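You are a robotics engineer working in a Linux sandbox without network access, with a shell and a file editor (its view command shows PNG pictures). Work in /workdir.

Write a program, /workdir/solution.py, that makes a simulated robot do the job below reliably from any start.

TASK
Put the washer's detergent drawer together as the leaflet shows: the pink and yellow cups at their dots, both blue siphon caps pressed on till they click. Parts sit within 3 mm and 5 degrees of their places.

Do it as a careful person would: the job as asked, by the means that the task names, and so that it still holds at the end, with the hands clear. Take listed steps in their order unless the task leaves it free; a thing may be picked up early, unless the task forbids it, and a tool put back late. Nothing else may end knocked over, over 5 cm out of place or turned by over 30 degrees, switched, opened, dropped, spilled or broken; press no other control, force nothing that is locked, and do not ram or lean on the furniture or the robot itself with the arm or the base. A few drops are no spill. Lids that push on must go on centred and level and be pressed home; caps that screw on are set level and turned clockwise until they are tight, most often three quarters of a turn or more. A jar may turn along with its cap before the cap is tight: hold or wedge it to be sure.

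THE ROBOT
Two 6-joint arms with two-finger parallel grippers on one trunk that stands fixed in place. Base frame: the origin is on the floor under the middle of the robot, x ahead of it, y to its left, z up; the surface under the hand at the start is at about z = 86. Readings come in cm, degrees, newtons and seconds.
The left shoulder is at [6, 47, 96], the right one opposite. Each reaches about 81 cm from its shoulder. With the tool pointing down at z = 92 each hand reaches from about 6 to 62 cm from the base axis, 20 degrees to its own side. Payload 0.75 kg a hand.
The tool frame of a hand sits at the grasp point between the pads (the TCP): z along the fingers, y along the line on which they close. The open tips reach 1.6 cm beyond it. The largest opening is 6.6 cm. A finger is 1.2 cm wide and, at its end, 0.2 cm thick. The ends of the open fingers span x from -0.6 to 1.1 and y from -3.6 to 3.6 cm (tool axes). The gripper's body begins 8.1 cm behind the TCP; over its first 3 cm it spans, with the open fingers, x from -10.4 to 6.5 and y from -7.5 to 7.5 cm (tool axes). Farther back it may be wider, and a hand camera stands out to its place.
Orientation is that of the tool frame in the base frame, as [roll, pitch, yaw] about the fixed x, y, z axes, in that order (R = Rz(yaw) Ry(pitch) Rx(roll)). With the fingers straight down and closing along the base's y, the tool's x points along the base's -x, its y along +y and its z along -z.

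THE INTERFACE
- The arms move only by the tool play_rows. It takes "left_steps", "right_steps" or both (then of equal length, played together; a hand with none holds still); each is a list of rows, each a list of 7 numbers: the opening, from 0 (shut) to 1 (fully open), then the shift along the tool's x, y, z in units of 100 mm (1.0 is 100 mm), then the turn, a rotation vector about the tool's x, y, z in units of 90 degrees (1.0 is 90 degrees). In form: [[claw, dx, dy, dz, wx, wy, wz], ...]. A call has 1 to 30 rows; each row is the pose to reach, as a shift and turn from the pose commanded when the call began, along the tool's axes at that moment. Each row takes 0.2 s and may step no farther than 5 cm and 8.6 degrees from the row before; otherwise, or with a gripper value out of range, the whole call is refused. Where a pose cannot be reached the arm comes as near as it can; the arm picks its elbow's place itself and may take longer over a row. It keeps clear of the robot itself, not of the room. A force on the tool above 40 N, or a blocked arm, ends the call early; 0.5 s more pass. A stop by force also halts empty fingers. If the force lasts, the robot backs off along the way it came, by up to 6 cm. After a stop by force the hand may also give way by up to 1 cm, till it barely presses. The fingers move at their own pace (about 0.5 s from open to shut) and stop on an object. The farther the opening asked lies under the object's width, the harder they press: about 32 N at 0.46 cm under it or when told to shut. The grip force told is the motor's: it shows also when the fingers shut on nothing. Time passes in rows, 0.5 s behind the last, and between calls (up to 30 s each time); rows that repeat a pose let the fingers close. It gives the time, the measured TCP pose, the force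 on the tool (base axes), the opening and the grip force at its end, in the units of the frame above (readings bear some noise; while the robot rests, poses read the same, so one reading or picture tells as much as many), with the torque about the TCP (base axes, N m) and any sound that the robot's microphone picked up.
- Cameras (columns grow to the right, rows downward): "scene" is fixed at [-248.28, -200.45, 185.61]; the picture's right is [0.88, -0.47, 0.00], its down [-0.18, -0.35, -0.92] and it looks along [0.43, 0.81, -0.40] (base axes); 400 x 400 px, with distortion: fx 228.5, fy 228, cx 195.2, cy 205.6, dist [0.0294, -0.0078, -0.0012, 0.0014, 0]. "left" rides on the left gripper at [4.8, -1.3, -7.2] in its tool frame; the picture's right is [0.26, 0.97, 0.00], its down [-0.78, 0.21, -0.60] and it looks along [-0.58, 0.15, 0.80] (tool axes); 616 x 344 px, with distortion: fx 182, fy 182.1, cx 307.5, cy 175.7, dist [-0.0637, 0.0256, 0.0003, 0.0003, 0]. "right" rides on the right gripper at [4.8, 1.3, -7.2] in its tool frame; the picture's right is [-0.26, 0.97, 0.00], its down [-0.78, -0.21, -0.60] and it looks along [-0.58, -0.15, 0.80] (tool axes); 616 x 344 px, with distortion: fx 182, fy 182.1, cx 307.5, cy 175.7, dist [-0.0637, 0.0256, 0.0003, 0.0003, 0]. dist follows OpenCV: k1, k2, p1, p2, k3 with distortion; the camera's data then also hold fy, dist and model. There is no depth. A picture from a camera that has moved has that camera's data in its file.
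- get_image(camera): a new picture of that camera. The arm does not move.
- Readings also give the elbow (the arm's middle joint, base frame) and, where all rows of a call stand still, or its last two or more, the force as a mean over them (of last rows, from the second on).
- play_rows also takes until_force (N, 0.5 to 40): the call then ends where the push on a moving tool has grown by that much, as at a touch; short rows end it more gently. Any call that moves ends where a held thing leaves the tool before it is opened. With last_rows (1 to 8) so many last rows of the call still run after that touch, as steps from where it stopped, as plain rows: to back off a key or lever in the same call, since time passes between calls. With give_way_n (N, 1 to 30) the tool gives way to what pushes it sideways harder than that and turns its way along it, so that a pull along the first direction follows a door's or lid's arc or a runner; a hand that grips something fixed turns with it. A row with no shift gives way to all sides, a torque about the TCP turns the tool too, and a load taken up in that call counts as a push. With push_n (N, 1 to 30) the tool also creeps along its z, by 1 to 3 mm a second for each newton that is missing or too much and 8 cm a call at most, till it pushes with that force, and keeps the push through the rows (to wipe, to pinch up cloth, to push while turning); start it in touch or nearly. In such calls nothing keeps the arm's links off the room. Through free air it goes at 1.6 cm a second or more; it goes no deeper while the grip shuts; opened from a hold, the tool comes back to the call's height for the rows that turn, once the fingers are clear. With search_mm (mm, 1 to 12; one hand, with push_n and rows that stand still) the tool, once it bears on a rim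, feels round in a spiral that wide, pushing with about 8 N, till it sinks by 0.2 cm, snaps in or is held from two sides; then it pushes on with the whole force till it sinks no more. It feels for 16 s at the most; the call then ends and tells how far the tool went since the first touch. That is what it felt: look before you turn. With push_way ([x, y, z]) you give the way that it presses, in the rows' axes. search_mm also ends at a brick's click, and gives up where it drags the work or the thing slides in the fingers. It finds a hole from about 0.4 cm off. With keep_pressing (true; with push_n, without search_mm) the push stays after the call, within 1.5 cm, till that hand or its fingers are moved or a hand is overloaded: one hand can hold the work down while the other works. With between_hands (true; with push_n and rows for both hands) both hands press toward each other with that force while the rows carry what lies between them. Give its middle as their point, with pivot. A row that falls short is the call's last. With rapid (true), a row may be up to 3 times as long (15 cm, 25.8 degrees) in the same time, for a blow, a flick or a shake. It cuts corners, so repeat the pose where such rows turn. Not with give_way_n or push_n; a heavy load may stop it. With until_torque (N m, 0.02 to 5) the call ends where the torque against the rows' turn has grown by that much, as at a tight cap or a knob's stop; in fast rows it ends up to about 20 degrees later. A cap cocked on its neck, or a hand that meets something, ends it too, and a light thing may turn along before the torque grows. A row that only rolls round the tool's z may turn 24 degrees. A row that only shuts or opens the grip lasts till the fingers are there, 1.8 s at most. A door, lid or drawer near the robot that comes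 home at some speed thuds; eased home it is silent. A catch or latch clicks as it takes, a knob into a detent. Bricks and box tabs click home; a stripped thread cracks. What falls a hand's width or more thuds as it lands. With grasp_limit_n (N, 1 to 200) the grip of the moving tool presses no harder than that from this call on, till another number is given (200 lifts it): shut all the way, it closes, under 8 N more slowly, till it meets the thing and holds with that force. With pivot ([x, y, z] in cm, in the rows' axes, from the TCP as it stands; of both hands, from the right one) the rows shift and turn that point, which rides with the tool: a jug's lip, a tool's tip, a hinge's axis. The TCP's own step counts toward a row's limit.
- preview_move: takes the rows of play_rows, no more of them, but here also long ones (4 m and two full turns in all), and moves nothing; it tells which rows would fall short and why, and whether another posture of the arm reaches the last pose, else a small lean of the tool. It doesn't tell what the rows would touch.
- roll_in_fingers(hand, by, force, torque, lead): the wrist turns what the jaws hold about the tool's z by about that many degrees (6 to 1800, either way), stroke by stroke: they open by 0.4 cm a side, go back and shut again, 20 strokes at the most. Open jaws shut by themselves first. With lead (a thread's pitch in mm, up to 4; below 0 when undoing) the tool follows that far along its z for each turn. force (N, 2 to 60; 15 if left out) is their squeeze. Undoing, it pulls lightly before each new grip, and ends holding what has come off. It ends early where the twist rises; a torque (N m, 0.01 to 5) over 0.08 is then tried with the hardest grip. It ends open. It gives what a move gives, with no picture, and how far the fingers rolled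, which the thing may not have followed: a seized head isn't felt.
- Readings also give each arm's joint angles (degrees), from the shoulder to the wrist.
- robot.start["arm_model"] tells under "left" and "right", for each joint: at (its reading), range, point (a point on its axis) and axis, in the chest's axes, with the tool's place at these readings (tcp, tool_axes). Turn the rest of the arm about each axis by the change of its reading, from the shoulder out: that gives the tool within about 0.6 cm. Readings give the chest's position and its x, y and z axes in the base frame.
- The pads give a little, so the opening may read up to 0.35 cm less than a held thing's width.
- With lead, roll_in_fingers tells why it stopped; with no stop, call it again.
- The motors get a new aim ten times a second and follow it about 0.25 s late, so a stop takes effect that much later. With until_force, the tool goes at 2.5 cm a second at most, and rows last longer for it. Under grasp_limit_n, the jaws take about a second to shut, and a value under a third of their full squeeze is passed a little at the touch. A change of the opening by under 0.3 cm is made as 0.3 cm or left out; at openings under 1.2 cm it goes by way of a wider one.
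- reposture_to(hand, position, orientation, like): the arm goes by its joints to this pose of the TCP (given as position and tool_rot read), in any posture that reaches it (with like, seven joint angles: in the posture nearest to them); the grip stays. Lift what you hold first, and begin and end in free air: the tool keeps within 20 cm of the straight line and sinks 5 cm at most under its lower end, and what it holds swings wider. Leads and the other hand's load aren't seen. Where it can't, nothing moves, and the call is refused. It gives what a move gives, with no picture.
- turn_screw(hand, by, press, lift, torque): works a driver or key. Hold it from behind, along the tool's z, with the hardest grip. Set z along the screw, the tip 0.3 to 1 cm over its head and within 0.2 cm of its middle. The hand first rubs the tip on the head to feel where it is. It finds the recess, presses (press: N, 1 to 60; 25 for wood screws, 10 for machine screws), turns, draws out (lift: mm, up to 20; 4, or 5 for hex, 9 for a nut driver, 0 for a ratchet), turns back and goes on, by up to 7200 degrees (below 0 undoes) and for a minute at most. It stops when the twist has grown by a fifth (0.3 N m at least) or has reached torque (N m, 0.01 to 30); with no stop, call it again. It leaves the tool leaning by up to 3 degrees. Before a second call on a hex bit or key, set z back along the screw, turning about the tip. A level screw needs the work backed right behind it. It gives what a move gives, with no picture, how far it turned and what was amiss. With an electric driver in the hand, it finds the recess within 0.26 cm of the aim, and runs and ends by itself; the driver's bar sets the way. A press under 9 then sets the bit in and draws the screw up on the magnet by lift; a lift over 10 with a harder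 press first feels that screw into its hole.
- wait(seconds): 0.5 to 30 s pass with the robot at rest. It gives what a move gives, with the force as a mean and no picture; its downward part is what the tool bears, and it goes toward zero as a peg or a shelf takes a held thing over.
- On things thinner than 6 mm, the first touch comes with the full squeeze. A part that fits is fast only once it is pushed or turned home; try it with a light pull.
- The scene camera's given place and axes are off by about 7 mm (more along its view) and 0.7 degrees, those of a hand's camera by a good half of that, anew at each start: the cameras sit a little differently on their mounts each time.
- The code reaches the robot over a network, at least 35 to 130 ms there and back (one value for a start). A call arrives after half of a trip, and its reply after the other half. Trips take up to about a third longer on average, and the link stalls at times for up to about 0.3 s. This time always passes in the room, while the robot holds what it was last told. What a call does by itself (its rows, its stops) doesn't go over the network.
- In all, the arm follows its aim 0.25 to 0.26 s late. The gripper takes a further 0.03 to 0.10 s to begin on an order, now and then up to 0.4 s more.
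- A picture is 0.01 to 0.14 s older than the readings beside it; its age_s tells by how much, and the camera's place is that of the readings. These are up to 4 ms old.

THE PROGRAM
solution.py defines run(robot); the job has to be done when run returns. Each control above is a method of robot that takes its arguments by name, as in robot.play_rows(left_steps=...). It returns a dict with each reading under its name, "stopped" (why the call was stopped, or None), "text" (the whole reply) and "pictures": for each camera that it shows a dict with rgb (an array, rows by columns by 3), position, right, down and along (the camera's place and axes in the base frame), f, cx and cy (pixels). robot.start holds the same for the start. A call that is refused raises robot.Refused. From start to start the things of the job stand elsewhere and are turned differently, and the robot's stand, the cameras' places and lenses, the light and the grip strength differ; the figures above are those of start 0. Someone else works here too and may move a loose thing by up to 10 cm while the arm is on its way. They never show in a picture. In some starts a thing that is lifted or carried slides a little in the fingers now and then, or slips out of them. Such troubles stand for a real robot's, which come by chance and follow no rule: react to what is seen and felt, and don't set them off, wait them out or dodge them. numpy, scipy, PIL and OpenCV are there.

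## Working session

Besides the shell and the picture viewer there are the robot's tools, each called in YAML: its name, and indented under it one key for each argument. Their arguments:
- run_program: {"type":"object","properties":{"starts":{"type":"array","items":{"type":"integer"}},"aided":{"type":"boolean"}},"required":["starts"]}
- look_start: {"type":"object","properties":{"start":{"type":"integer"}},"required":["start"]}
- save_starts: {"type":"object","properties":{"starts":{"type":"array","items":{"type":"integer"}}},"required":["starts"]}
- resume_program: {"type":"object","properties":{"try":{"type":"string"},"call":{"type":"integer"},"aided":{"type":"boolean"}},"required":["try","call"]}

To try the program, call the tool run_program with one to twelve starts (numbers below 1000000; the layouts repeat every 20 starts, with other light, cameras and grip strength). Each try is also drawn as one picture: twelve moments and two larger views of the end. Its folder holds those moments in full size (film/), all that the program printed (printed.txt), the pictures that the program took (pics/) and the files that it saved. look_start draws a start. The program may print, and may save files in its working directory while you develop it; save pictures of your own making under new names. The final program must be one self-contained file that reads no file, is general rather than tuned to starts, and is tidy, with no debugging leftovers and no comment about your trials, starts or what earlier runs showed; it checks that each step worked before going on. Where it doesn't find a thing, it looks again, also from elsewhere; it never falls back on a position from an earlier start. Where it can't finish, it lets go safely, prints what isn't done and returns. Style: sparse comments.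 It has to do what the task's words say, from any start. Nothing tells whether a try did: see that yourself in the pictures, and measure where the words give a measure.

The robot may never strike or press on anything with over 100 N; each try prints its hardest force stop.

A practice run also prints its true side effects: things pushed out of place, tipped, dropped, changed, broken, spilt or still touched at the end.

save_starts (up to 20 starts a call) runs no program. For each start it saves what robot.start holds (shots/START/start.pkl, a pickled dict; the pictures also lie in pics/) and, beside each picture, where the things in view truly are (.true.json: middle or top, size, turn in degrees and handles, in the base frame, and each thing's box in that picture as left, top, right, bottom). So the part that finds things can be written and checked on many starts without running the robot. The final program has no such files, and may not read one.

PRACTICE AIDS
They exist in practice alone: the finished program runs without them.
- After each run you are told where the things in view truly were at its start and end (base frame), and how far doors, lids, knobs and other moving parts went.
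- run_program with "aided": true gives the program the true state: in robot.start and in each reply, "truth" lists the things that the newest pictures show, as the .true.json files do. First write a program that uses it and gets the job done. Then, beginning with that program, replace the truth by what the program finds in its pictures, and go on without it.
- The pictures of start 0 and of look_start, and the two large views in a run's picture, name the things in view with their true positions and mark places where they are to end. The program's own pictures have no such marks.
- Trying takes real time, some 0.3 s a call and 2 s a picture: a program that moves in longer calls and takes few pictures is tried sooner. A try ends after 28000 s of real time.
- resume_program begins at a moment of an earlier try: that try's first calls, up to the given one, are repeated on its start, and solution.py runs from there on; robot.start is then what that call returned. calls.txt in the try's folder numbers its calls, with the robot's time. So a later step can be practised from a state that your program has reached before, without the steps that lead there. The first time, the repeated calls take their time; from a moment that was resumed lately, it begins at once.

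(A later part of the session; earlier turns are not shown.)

```bash
cd /workdir; ls -la . src dev runs; wc -l src/*
```

```text
.:
total 80
drwxr-xr-x  9 agent agent  4096 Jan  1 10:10 .
drwxr-xr-x 22 root  root   4096 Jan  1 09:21 ..
drwxr-xr-x  2 agent agent  4096 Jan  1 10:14 __pycache__
drwxr-xr-x  2 agent agent  4096 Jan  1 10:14 dev
drwxr-xr-x  2 agent agent  4096 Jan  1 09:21 pics
drwxr-xr-x 20 agent agent  4096 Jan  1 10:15 runs
drwxr-xr-x 22 agent agent  4096 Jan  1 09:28 shots
-rw-r--r--  1 agent agent 39951 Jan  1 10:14 solution.py
drwxr-xr-x  2 agent agent  4096 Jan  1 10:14 src
drwxr-xr-x  3 agent agent  4096 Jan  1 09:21 start0

dev:
total 18500
drwxr-xr-x 2 agent agent    4096 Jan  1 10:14 .
drwxr-xr-x 9 agent agent    4096 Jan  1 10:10 ..
-rw-r--r-- 1 agent agent    2475 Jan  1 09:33 base.py
-rwxr-xr-x 1 agent agent     172 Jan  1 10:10 build.sh
-rw-r--r-- 1 agent agent    5086 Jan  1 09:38 bundle.py
-rw-r--r-- 1 agent agent    2618 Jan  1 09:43 e1.py
-rw-r--r-- 1 agent agent    2324 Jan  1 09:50 e2.py
-rw-r--r-- 1 agent agent    1657 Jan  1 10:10 e3.py
-rw-r--r-- 1 agent agent     553 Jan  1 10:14 e4.py
-rw-r--r-- 1 agent agent    3612 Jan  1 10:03 fing.pkl
-rw-r--r-- 1 agent agent    3000 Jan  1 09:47 fing.py
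-rw-r--r-- 1 agent agent    2997 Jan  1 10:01 fing2.py
-rw-r--r-- 1 agent agent    3605 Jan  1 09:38 geo.py
-rw-r--r-- 1 agent agent    1351 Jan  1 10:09 lay.py
-rw-r--r-- 1 agent agent    1796 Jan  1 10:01 lib.py
-rw-r--r-- 1 agent agent 2529347 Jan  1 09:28 m0.png
-rw-r--r-- 1 agent agent 2553300 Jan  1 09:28 m1.png
-rw-r--r-- 1 agent agent     590 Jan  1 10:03 m1.py
-rw-r--r-- 1 agent agent 2529030 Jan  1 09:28 m2.png
-rw-r--r-- 1 agent agent    1326 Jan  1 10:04 m2.py
-rw-r--r-- 1 agent agent 2411553 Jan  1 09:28 m3.png
-rw-r--r-- 1 agent agent     653 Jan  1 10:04 m3.py
-rw-r--r-- 1 agent agent 2512815 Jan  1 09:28 m4.png
-rw-r--r-- 1 agent agent     951 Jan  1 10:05 m4.py
-rw-r--r-- 1 agent agent     789 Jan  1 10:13 m5.py
-rw-r--r-- 1 agent agent    1315 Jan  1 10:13 m6.py
-rw-r--r-- 1 agent agent    4337 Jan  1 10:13 meas.py
-rw-r--r-- 1 agent agent     713 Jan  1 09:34 mont.py
-rw-r--r-- 1 agent agent    1014 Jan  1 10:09 p1.py
-rw-r--r-- 1 agent agent    2256 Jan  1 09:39 sh.pkl
-rw-r--r-- 1 agent agent    3998 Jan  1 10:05 sh2.pkl
-rw-r--r-- 1 agent agent    1227 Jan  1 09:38 t1.py
-rw-r--r-- 1 agent agent     424 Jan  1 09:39 t2.py
-rw-r--r-- 1 agent agent     698 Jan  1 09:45 t3.py
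-rw-r--r-- 1 agent agent    1454 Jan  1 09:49 t4.py
-rw-r--r-- 1 agent agent     759 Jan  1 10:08 t5.py
-rw-r--r-- 1 agent agent      80 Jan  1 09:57 t6.py
-rw-r--r-- 1 agent agent    2004 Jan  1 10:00 t7.py
-rw-r--r-- 1 agent agent     923 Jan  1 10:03 t8.py
-rw-r--r-- 1 agent agent     604 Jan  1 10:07 t9.py
-rw-r--r-- 1 agent agent 1848555 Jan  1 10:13 v.png
-rw-r--r-- 1 agent agent 2596151 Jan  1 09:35 v2.png
-rw-r--r-- 1 agent agent 1795338 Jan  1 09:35 v3.png

runs:
total 80
drwxr-xr-x 20 agent agent 4096 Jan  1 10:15 .
drwxr-xr-x  9 agent agent 4096 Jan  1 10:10 ..
drwxr-xr-x  3 agent agent 4096 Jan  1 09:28 002_start1
drwxr-xr-x  4 agent agent 4096 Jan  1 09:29 003_start0
drwxr-xr-x  4 agent agent 4096 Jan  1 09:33 004_start0
drwxr-xr-x  4 agent agent 4096 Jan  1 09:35 005_start0
drwxr-xr-x  4 agent agent 4096 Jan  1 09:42 006_start11
drwxr-xr-x  4 agent agent 4096 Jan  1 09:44 007_start0
drwxr-xr-x  4 agent agent 4096 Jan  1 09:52 008_start1
drwxr-xr-x  4 agent agent 4096 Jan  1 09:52 008_start16
drwxr-xr-x  4 agent agent 4096 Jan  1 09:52 008_start9
drwxr-xr-x  4 agent agent 4096 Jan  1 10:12 009_start15
drwxr-xr-x  4 agent agent 4096 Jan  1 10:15 010_start0
drwxr-xr-x  4 agent agent 4096 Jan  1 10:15 010_start1
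drwxr-xr-x  4 agent agent 4096 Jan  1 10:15 010_start15
drwxr-xr-x  4 agent agent 4096 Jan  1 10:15 010_start16
drwxr-xr-x  4 agent agent 4096 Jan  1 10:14 010_start19
drwxr-xr-x  4 agent agent 4096 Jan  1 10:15 010_start2
drwxr-xr-x  4 agent agent 4096 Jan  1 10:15 010_start4
drwxr-xr-x  4 agent agent 4096 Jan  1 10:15 010_start7

src:
total 72
drwxr-xr-x 2 agent agent 4096 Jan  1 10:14 .
drwxr-xr-x 9 agent agent 4096 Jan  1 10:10 ..
-rw-r--r-- 1 agent agent 1273 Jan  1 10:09 a_math.py
-rw-r--r-- 1 agent agent 1949 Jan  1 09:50 b_kin.py
-rw-r--r-- 1 agent agent 4221 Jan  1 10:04 c_shape.py
-rw-r--r-- 1 agent agent 8419 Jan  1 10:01 d_view.py
-rw-r--r-- 1 agent agent 1397 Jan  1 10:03 e_hand.py
-rw-r--r-- 1 agent agent 3671 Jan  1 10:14 f_parts.py
-rw-r--r-- 1 agent agent 2349 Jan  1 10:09 g_belief.py
-rw-r--r-- 1 agent agent 6419 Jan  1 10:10 h_arm.py
-rw-r--r-- 1 agent agent 4214 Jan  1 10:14 i_plan.py
-rw-r--r-- 1 agent agent 5486 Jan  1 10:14 j_find.py
   69 src/a_math.py
   42 src/b_kin.py
   81 src/c_shape.py
  152 src/d_view.py
   25 src/e_hand.py
   55 src/f_parts.py
   66 src/g_belief.py
  146 src/h_arm.py
   88 src/i_plan.py
   96 src/j_find.py
  820 total
```

```bash
cd /workdir; cat src/a_math.py src/b_kin.py src/c_shape.py
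```

```text
from functools import lru_cache

import numpy as np
import cv2
from scipy.linalg import block_diag
from scipy.spatial.transform import Rotation

X, Y, Z = np.eye(3)


def unit(v):
    v = np.asarray(v, float)
    return v / (np.linalg.norm(v, axis=-1, keepdims=True) + 1e-12)


def rot(axis, degrees):
    return cv2.Rodrigues(np.asarray(axis, float) * np.radians(degrees))[0]


def pose(R=np.eye(3), t=(0, 0, 0)):
    T = np.eye(4)
    T[:3, :3], T[:3, 3] = R, t
    return T


def shift(t):
    return pose(t=t)


def inv(T):
    return pose(T[:3, :3].T, -T[:3, :3].T @ T[:3, 3])


def apply(T, P):
    return np.asarray(P, float) @ T[:3, :3].T + T[:3, 3]


def exp6(d):
    """Pose from a shift (cm) and a rotation vector (degrees)."""
    return pose(rot(d[3:], 1.0), d[:3])


def log6(T):
    return np.r_[T[:3, 3], Rotation.from_matrix(T[:3, :3]).as_rotvec(degrees=True)]


def angle(a, b):
    return np.degrees(np.arccos(np.clip(unit(a) @ unit(b), -1, 1)))


def heading(T):
    return np.degrees(np.arctan2(T[1, 0], T[0, 0]))


def between(A, B, f):
    d = log6(inv(A) @ B)
    return A @ exp6(d * f)


def spread(*sigmas):
    return np.diag(np.square(sigmas))


def spin(degrees):
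    return pose(rot(Z, degrees))


def tipped(T):
    return angle(T[:3, 2], Z)


class Chain:
    """Closed-form kinematics of one arm; six joint angles in degrees."""
    USED = [0, 1, 3, 4, 5, 6]

    def __init__(self, model, chest):
        points, at = np.array(model['point']), model['at']
        self.shoulder = points[1] + np.round(chest)
        self.sign = np.sign(model['axis'][0][2])
        self.limits = np.array(model['range'])[self.USED]
        upper = points[3] - points[1]
        self.upper = np.linalg.norm(upper)
        self.fore = np.linalg.norm(points[5] - points[3])
        self.hand = np.linalg.norm(model['tcp'] - points[5])
        out = rot(Z, self.sign * at[0])[:, 0]
        self.crook = np.degrees(np.arctan2(upper @ out, upper[2])) - at[1]

    def joints(self, q):
        """Elbow, wrist and tool pose."""
        base = rot(Z, self.sign * q[0])
        elbow = self.shoulder + self.upper * base @ rot(Y, q[1] + self.crook)[:, 2]
        R = base @ rot(Y, q[1] + q[2])
        wrist = elbow + self.fore * R[:, 2]
        R = R @ rot(Z, self.sign * q[3]) @ rot(Y, q[4]) @ rot(Z, self.sign * q[5])
        return elbow, wrist, pose(R, wrist + self.hand * R[:, 2])

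    def fk(self, q):
        return self.joints(q)[2]

    def ik(self, T):
        w = T[:3, 3] - self.hand * T[:3, 2] - self.shoulder
        d = np.linalg.norm(w)
        c = (d * d - self.upper ** 2 - self.fore ** 2) / (2 * self.upper * self.fore)
        if abs(c) > 1:
            return None
        bend = np.arccos(c)
        lean = np.arctan2(np.hypot(w[0], w[1]), w[2]) - np.arctan2(self.fore * np.sin(bend), self.upper + self.fore * c)
        yaw, lean, bend = np.degrees([np.arctan2(w[1], w[0]), lean, bend])
        R = (rot(Z, yaw) @ rot(Y, lean + bend)).T @ T[:3, :3]
        a, b, g = np.degrees([np.arctan2(R[1, 2], R[0, 2]), np.arccos(np.clip(R[2, 2], -1, 1)), np.arctan2(R[2, 1], -R[2, 0])])
        return np.array([self.sign * yaw, lean - self.crook, bend + self.crook, self.sign * a, b, self.sign * g])


def hidden(P, eye, boxes):
    """Which points have one of the boxes between them and the eye."""
    d = (eye - P + 1e-9)[:, None]
    a, b = (boxes[:, 0::2] + 0.01 - P[:, None]) / d, (boxes[:, 1::2] - 0.01 - P[:, None]) / d
    near, far = np.minimum(a, b).max(2), np.maximum(a, b).min(2)
    return ((far > np.maximum(near, 0)) & (near < 1)).any(1)


def gap_to(P, boxes):
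    """Signed distance from each point to the nearest box."""
    d = np.maximum(boxes[:, 0::2] - P[:, None], P[:, None] - boxes[:, 1::2])
    return (np.linalg.norm(np.maximum(d, 0), axis=2) + np.minimum(d.max(2), 0)).min(1)


def slab(x, y, z0, z1):
    return [-x / 2, x / 2, -y / 2, y / 2, z0, z1]


def tray(x0, x1, y, height, wall, floor):
    return [[x0, x1, -y, wall - y, 0, height], [x0, x1, y - wall, y, 0, height], [x0, x0 + wall, -y, y, 0, height],
            [x1 - wall, x1, -y, y, 0, height], [x0, x1, -y, y, 0, floor]]


class Shape:
    """Boxes, upright cylinders (x, y, radius, z0, z1) and circles (x, y, z, radius), with samples of their edges."""

    def __init__(self, colour, boxes=(), posts=(), holes=(), dots=(), bevel=0.05, corner=0, step=0.3):
        self.colour = colour
        cores = [[x - 0.7 * r, x + 0.7 * r, y - 0.7 * r, y + 0.7 * r, a, b] for x, y, r, a, b in posts]
        self.boxes = np.array([*boxes, *cores], float)
        self.low, self.high = self.boxes[:, 0::2].min(0), self.boxes[:, 1::2].max(0)
        rows = []

        def add(P, along, n1, n2, radius, kind):
            rows.append(np.hstack([np.broadcast_to(v, P.shape) for v in (P, along, n1, n2)] + [np.tile([radius, kind], (len(P), 1))]))

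        def circle(x, y, z, r, sign, up, radius, kind):
            t = np.linspace(0, 2 * np.pi, max(16, int(6.3 * r / step)), endpoint=False)[:, None]
            out = np.cos(t) * X + np.sin(t) * Y
            add([x, y, z] + r * out, np.cross(Z, out), sign * out, up * Z, radius, kind)

        axes = np.eye(3)
        for box, radius in zip(np.reshape(boxes, (-1, 3, 2)), np.broadcast_to(bevel, len(boxes))):
            for a, i, j in ((0, 1, 2), (1, 2, 0), (2, 0, 1)):
                run = np.arange(box[a, 0] + radius + 0.12, box[a, 1] - radius - 0.08, step)[:, None]
                for si, sj in ((0, 0), (0, 1), (1, 0), (1, 1)):
                    P = run * axes[a] + box[i, si] * axes[i] + box[j, sj] * axes[j]
                    n1, n2 = axes[i] * (2 * si - 1), axes[j] * (2 * sj - 1)
                    free = np.all([gap_to(P + 0.03 * d, self.boxes) > 0 for d in (n1 - n2, n2 - n1, n1 + n2)], 0)
                    add(P[free], axes[a], n1, n2, max(radius, corner * (a == 2)), 0)
        for x, y, r, z0, z1 in posts:
            circle(x, y, z1, r, 1, 1, 0.05, 0)
            circle(x, y, z0, r, 1, -1, 0.05, 0)
            for side in (1, -1):
                add([x, y, 0] + np.arange(z0 + 0.15, z1 - 0.1, step)[:, None] * Z, side * Z, 0, 0, r, 1)
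        for x, y, z, r, up in holes:
            circle(x, y, z, r, -1, up, 0, 2)
        for x, y, z, r in dots:
            circle(x, y, z, r, -1, 1, 0, 3)
        self.edges = np.vstack(rows)

    def outline(self, eye):
        """Edge points seen from the eye, their directions, the way out of the face, and what sort of edge each is."""
        E = self.edges
        P, along, n1, n2, radius, kind = E[:, :3], E[:, 3:6], E[:, 6:9], E[:, 9:12], E[:, 12:13], E[:, 13]
        look = eye - P
        f1, f2 = (look * n1).sum(1) > 0, (look * n2).sum(1) > 0
        side = unit(np.cross(along, look))
        side *= np.where((side * (n1 + n2)).sum(1) < 0, -1, 1)[:, None]
        crease = f1 & f2 & (kind < 3)
        Q = P + radius * (np.where(crease[:, None], 0.707 * (n1 + n2), side) - n1 - n2)
        seen = np.where(kind >= 2, f2, f1 | f2 | (kind == 1)) & ~hidden(np.where(kind[:, None] == 1, Q, P), eye, self.boxes)
        top = np.maximum(n1[:, 2], n2[:, 2]) > 0.5
        out = np.where((crease | (kind == 3))[:, None], np.where(n1[:, 2:] > 0.5, n2 - n1, n1 - n2 * (kind < 3)[:, None]), side)
        sort = np.where(kind == 3, DOT, np.where(crease, np.where(top, RIM, CREASE), OUTLINE))
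        return Q[seen], along[seen], out[seen], sort[seen], np.flatnonzero(seen)


OUTLINE, RIM, CREASE, DOT = range(4)
```

```bash
cd /workdir; cat src/d_view.py src/e_hand.py src/f_parts.py
```

```text
def ramp(x, low, high):
    return np.clip((x - low) / (high - low), 0, 1)


class View:
    """One picture of a hand camera."""

    def __init__(self, picture):
        self.rgb = picture['rgb']
        self.size = np.array(self.rgb.shape[1::-1])
        self.focal = np.array([picture['f'], picture['fy']])
        self.centre = np.array([picture['cx'], picture['cy']])
        self.dist = picture['dist']
        self.smooth = cv2.GaussianBlur(self.rgb.astype(np.float32), (0, 0), 0.6)
        self.free = np.ones(self.rgb.shape[:2], np.float32)
        r, g, b = np.log(cv2.GaussianBlur(self.smooth, (0, 0), 0.6) + 4).transpose(2, 0, 1)
        red, warm = r - g, (r + g) / 2 - b
        self.tone = {'pink': ramp(red - 0.5 * warm, 0.08, 0.2),
                     'yellow': ramp(warm - 2 * red, 0.15, 0.35) * ramp(red, -0.12, -0.02),
                     'green': ramp(-red, 0.12, 0.25) * ramp(warm, -0.05, 0.08),
                     'blue': ramp(-warm, 0.12, 0.3)}
        plain = 1 - np.max(list(self.tone.values()), 0)
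        tint, upper = warm + 0.4 * red, slice(0, self.size[1] * 2 // 5)
        wood = np.clip(np.percentile(tint[upper], 65), 0.14, 0.42)
        self.tone['dark'] = ramp(g - np.percentile(g[upper], 70), -0.35, -0.8)
        self.tone['pale'] = plain * ramp(tint, 0.85 * wood, 0.45 * wood)
        self.tone['brown'] = plain * ramp(tint, wood + 0.05, wood + 0.2)

    def project(self, P):
        x, y = (P[..., k] / np.maximum(P[..., 2], 0.3) for k in (0, 1))
        k1, k2, p1, p2 = self.dist[:4]
        r = np.minimum(x * x + y * y, 6)
        g = 1 + r * (k1 + k2 * r)
        uv = np.stack([x * g + 2 * p1 * x * y + p2 * (r + 2 * x * x), y * g + p1 * (r + 2 * y * y) + 2 * p2 * x * y], -1)
        return uv * self.focal + self.centre

    def cover(self, hulls):
        """Mask what the given convex point sets, in the camera's frame, hide."""
        for P in hulls:
            P = (P[:, None, None] + (P[None, :, None] - P[:, None, None]) * np.linspace(0, 0.5, 6)[:, None]).reshape(-1, 3)
            cv2.fillConvexPoly(self.free, cv2.convexHull(self.project(P[P[:, 2] > 0.5]).round().astype(np.int32)), 0)
        self.free = cv2.erode(self.free, np.ones((5, 5), np.uint8))

    @staticmethod
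    def pick(image, uv):
        uv = uv.astype(np.float32)
        return cv2.remap(image, uv[..., 0], uv[..., 1], cv2.INTER_LINEAR, borderMode=cv2.BORDER_CONSTANT)

    def open_at(self, uv):
        return (self.pick(self.free, uv) > 0.99) & (np.abs(uv - self.size / 2) < self.size / 2 - 4).all(-1)

    def edges_across(self, uv, normal, sort, colour, reach):
        """Strength of the edges along each normal, every half pixel, and their exact offsets."""
        s = np.arange(-reach - 1, reach + 1.1, 0.5)
        line = uv[:, None] + s[:, None] * normal[:, None]
        aside = normal[:, None, ::-1] * [1.2, -1.2]
        values = sum(self.pick(self.smooth, line + k * aside) for k in (-1, 0, 1)) / 3
        step = (values[:, 2:] - values[:, :-2]) / (values[:, 1:-1].mean(2, keepdims=True) + 25)
        light = step.mean(2)
        hue = np.linalg.norm(step - light[..., None], axis=2)
        darker = (sort == RIM) & (colour in ('pale', 'pink', 'yellow', 'green'))
        light = np.where(darker[:, None] & (light > 0), 0.4 * light, light)
        light = np.where((colour == 'dark') & (light < 0), 0, light)
        size = np.hypot(np.where(sort[:, None] == DOT, 0, light), 2 * hue * (colour != 'dark'))
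        a, b, c = size[:, :-2], size[:, 1:-1], size[:, 2:]
        line = line[:, 2:-2]
        inner = self.pick(self.tone[colour], line - 1.5 * normal[:, None])
        outer = self.pick(self.tone[colour], line + 1.5 * normal[:, None])
        match = np.where(sort[:, None] == OUTLINE, inner * (1 - 0.35 * outer), inner)
        floor = 0.45 if colour in ('pale', 'brown') else 0.1
        strength = (b >= a) * (b > c) * b * b / (b * b + 0.03 ** 2) * (floor + (1 - floor) * match) * self.open_at(line)
        return strength, s[2:-2] + 0.25 * (a - c) / np.minimum(a - 2 * b + c, -1e-6) * (strength > 0)


class Sighting:
    """The edges of a shape in a view, round an assumed pose."""

    def __init__(self, view, shape, T, screens=()):
        P, along, out, sort, index = shape.outline(inv(T)[:3, 3])
        C = apply(T, P)
        uv = view.project(C)
        tangent = view.project(apply(T, P + 0.02 * along)) - uv
        keep = view.open_at(uv[None])[0] & (C[:, 2] > 2) & (np.linalg.norm(tangent, axis=1) > 0.03)
        for S, boxes in screens:
            keep[keep] &= ~hidden(apply(inv(S), C[keep]), inv(S)[:3, 3], boxes)
        P, C, out, self.uv, self.sort, self.index = P[keep], C[keep], out[keep], uv[keep], sort[keep], index[keep]
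        normal = unit(tangent[keep][:, ::-1] * [1, -1])
        self.normal = normal * np.where(((view.project(apply(T, P + 0.02 * out)) - self.uv) * normal).sum(1) < 0, -1, 1)[:, None]
        slope = np.stack([((view.project(C + 0.01 * T[:3, k]) - self.uv) * self.normal).sum(1) / 0.01 for k in range(3)], 1)
        self.J = np.hstack([slope, np.radians(np.cross(P, slope))])
        self.weight = np.minimum(np.linalg.norm(tangent[keep], axis=1) / 0.02 / 8, 1) * np.where(self.sort == CREASE, 0.4, 1)
        self.view, self.colour, self.count = view, shape.colour, len(P)

    def scan(self, reach):
        self.reach = reach
        self.strength, self.offset = self.view.edges_across(self.uv, self.normal, self.sort, self.colour, reach)

    def search(self, mean, cov, rng):
        """The change of pose that lays most of the outline on edges, by sampling from coarse to fine."""
        share, prior = self.weight / self.weight.sum(), np.linalg.inv(cov)
        bend, rows = self.J.T @ (share[:, None] * self.J), np.arange(self.count)
        trust = min(80, 0.8 * self.weight.sum())
        trials = np.vstack([mean, np.zeros(6), rng.multivariate_normal(mean, 1.5 * cov, 800)])
        for blur in [b for b in (5, 3.5, 2.4) if b < self.reach / 3] + [1.7, 1.2, 0.9, 0.7]:
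            bell = np.exp(-0.5 * (np.arange(-int(5 * blur), int(5 * blur) + 1) / (2 * blur)) ** 2)
            padded = np.pad(self.strength, ((0, 0), (len(bell) // 2,) * 2))
            field = np.max([v * padded[:, k:k + self.strength.shape[1]] for k, v in enumerate(bell)], 0)
            field[:, [0, -1]] = 0
            at = np.clip(2 * (trials @ self.J.T + self.reach) + 0.5, 0, field.shape[1] - 1).astype(int)
            score = trust * field[rows, at] @ share - 0.5 * (((trials - mean) @ prior) * (trials - mean)).sum(1)
            best = trials[np.argsort(-score)[:50]]
            spread = np.linalg.inv(prior + 12 * bend / blur ** 2)
            trials = np.vstack([best, np.repeat(best, 10, 0) + rng.multivariate_normal(np.zeros(6), (spread + spread.T) / 2, 500)])
        return best[0]

    def settle(self, mean, cov):
        """Robust least squares on the nearest edges: the change, the picture's information on it, the share of edges met."""
        prior, d = np.linalg.inv(cov), np.zeros(6)
        for width in (1.2, 1.0, 0.8, 0.7, 0.7):
            miss = self.offset - (self.J @ d)[:, None]
            pull = self.strength * np.exp(-0.5 * (miss / width) ** 2)
            nearest = np.arange(self.count), pull.argmax(1)
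            w = self.weight * pull[nearest]
            H = self.J.T @ (w[:, None] * self.J)
            g = self.J.T @ (w * self.offset[nearest])
            d = np.linalg.solve(H + prior, g + prior @ mean)
        self.met = pull[nearest]
        return d, H, g, w.sum() / self.weight.sum()


def fit(view, shape, T0, cov, screens=(), rng=np.random.default_rng(0)):
    """Fit a shape near T0. Gives the pose, the picture's information and pull there, and how well the edges agree."""
    T, cov = T0, (cov + cov.T) / 2 + 1e-8 * np.eye(6)
    seen = Sighting(view, shape, T, screens)
    if seen.count < 12:
        return None
    reach = int(np.clip(2.8 * np.sqrt(np.percentile(((seen.J @ cov) * seen.J).sum(1), 85)), 5, 45))
    for stage in ([reach, 8] if reach > 12 else [reach]) + [0, 0]:
        mean = log6(inv(T) @ T0)
        seen.scan(stage or 3)
        if stage:
            d = seen.search(mean, cov, rng)
        else:
            d, H, g, quality = seen.settle(mean, cov)
            found = T, H, g, quality, seen
        T = T @ exp6(d)
        seen = Sighting(view, shape, T, screens)
        if seen.count < 12:
            return None
    return found


class Fingers:
    """The two fingers at an opening, in the tool frame: their outline, and hulls round what they hide."""
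    colour = 'dark'
    PAD = np.array([0.39, 0, 1.6])

    def __init__(self, width):
        P, along, out, self.hulls = [], [], [], []
        for side in (-1, 1):
            def at(*points):
                return (np.array(points) + [0, width / 2, 0]) * [1, side, 1]
            near, heel, tip, far, root = at([0.84, 0.26, 1.6], [1.81, 2.14, -3], [0.84, 0, 1.6], [-0.07, 0.01, 1.6], [-2.03, 0.53, -4])
            for a, b, n, t0, t1, way in ((near, heel, 30, 0.04, 0.6, [1, side, 0.5]), (tip, far, 8, 0.2, 0.8, [0, -side, 1]),
                                         (far, root, 30, 0.04, 0.75, [-1, -side, 0])):
                P.append(a + np.linspace(t0, t1, n)[:, None] * (b - a))
                along.append(np.tile(unit(b - a), (n, 1)))
                out.append(np.tile(way, (n, 1)))
            self.hulls.append(np.vstack([near, tip, far, at([-2.9, 0.7, -6.5], [2.1, 2.7, -4.4], [2.1, 0.4, -4.2], [-2.9, 2.7, -6.5])]))
            self.hulls.append(at(*[[x, y, z] for y in (0.45, 2.8) for x, z in ((2.2, -4.1), (2.8, -4.7), (2.9, -5.5), (1.5, -7.5), (-3, -7))]))
        self.edges = np.vstack(P), np.vstack(along), np.vstack(out)

    def outline(self, eye):
        n = len(self.edges[0])
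        return *self.edges, np.full(n, OUTLINE), np.arange(n)


BENCH = 86.0
FLOOR, RIM_HEIGHT = 0.33, 5.2
DOTS, CHANNEL = (-6.15, 0.85), 2.85


class Kind:
    """A sort of part: shape, turns that leave it the same, poses at rest, and grips (point, turn, width)."""

    def __init__(self, shape, turns=(0, 180), grips=(), tilts=range(-20, 41, 5), slack=1.8, force=18, lying=(), bulk=None):
        self.shape, self.grips, self.tilts, self.slack, self.force = shape, grips, tilts, slack, force
        self.turns = [spin(t) for t in turns]
        self.bulk = shape.boxes if bulk is None else np.array(bulk, float)
        low, high = self.bulk[:, 0::2].min(0), self.bulk[:, 1::2].max(0)
        self.middle, self.radius = (low + high) / 2, np.linalg.norm(high - low) / 2
        grid = np.stack(np.meshgrid(*[np.linspace(a, b, int((b - a) / 1.3) + 2) for a, b in zip(low, high)]), -1).reshape(-1, 3)
        self.skin = grid[((grid == low) | (grid == high)).any(1)]
        self.core = np.vstack([np.stack(np.meshgrid(*[a + (b - a) * (np.arange(n) + 0.5) / n for a, b in box for n in [int((b - a) / 0.6) + 1]]),
                                        -1).reshape(-1, 3) for box in shape.boxes.reshape(-1, 3, 2)])
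        self.rests = [self.resting(R) for R in (np.eye(3), *lying)]

    def resting(self, R):
        return pose(R, [*-(R @ self.middle)[:2], BENCH - (self.skin @ R.T)[:, 2].min()])


def cup(colour):
    shape = Shape(colour, tray(-2.3, 2.3, 2.8, 3.4, 0.31, 0.3), [(0, 0, 0.37, 2.3, 2.65)], bevel=0.08, corner=0.3, step=0.2)
    return Kind(shape, grips=[([0, 0, 2.85], 90, 4.6)], tilts=range(-10, 16, 5), slack=2, force=14)


def plate(colour, width):
    shape = Shape(colour, [slab(0.4, width, 0, 4.5), slab(1.4, 2.8, 4.5, 5.9)], bevel=[0.03, 0.1], step=0.2)
    return Kind(shape, grips=[([0, 0, 5.3], 90, 1.4)])


SHELL = Kind(Shape('pale', tray(-10.55, 11.45, 6, RIM_HEIGHT, 0.3, FLOOR) + [
    [-10.55, 11.45, -0.3, 0, 0, RIM_HEIGHT], [4.95, 5.25, 0, 6, 0, RIM_HEIGHT], [-11.45, -11.15, -4.5, 4.5, 0, 4.9],
    [-11.15, -10.55, -3.5, 3.5, 0, 5]], dots=[(x, CHANNEL, FLOOR + 0.02, 1.5) for x in DOTS], bevel=0.04), turns=[0],
    grips=[(p, t + flip, 0.3) for flip in (0, 180) for p, t in (([-5.5, -5.85, 4.4], 0), ([2.5, -5.85, 4.4], 0), ([7, -5.85, 4.4], 0),
           ([7, 5.85, 4.4], 0), ([11.3, -3, 4.4], 90), ([-10.4, -4.8, 4.4], 90))], tilts=range(-10, 41, 10), slack=2.2, force=25)
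CUPS = {colour: cup(colour) for colour in ('pink', 'yellow')}
CAP = Kind(Shape('blue', posts=[(0, 0, 0.95, 0, 3.7)], holes=[(0, 0, 0, 0.6, -1)], step=0.15), turns=range(0, 360, 15),
           grips=[([0, 0, 2.9], 0, 1.9)], tilts=[*range(-40, 21, 10), -35, 50, 55, 90, -90], lying=[rot(Y, -90)], force=14,
           bulk=[slab(1.9, 1.9, 0, 3.7)])
COVER = Kind(Shape('pale', [slab(15.7, 6.2, 0.55, 0.75), slab(1.15, 3, 0.75, 2.4)], holes=[(x, 0, 0.75, 1.65, 1) for x in (-3.5, 3.5)],
                   bevel=0.03), grips=[([0, 0, 1.75], 90, 1.15)], force=22, bulk=[slab(15.7, 6.2, 0, 0.75), slab(1.15, 3, 0, 2.4)])
GATE, STRAINER = plate('green', 5.3), plate('pale', 5.6)
PANEL = Kind(Shape('pale', [[-1.17, 0.25, -7, 7, 0, 7], [0.25, 1.15, -5.28, 5.28, 5.2, 5.45], [0.25, 1.15, 3.55, 5.28, 0, 5.2],
                            [0.25, 1.15, -5.28, -3.55, 0, 5.2], [-1.21, -1.17, -4, 4, 0.7, 2.8]], bevel=[0.22, 0.02, 0.02, 0.02, 0]),
             turns=[0], grips=[([-0.45, 0, 6.4], t, 1.4) for t in (90, 270)], force=28)
BLOCK = Kind(Shape('brown', [slab(8, 6.6, 0, 1.7)]))
LEAFLET = Kind(Shape('pale', [[0, 0.2, -21, 21, 0, 28.2]], step=1), turns=[0],
               bulk=[[-0.7, (28.2 - z) * 0.84 + 0.7, -21.7, 21.7, z, z + 3] for z in np.arange(0, 28, 2.9)])
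LEAFLET.rests = [pose(rot(Y, 20), [-4.8, 0, BENCH])]
```

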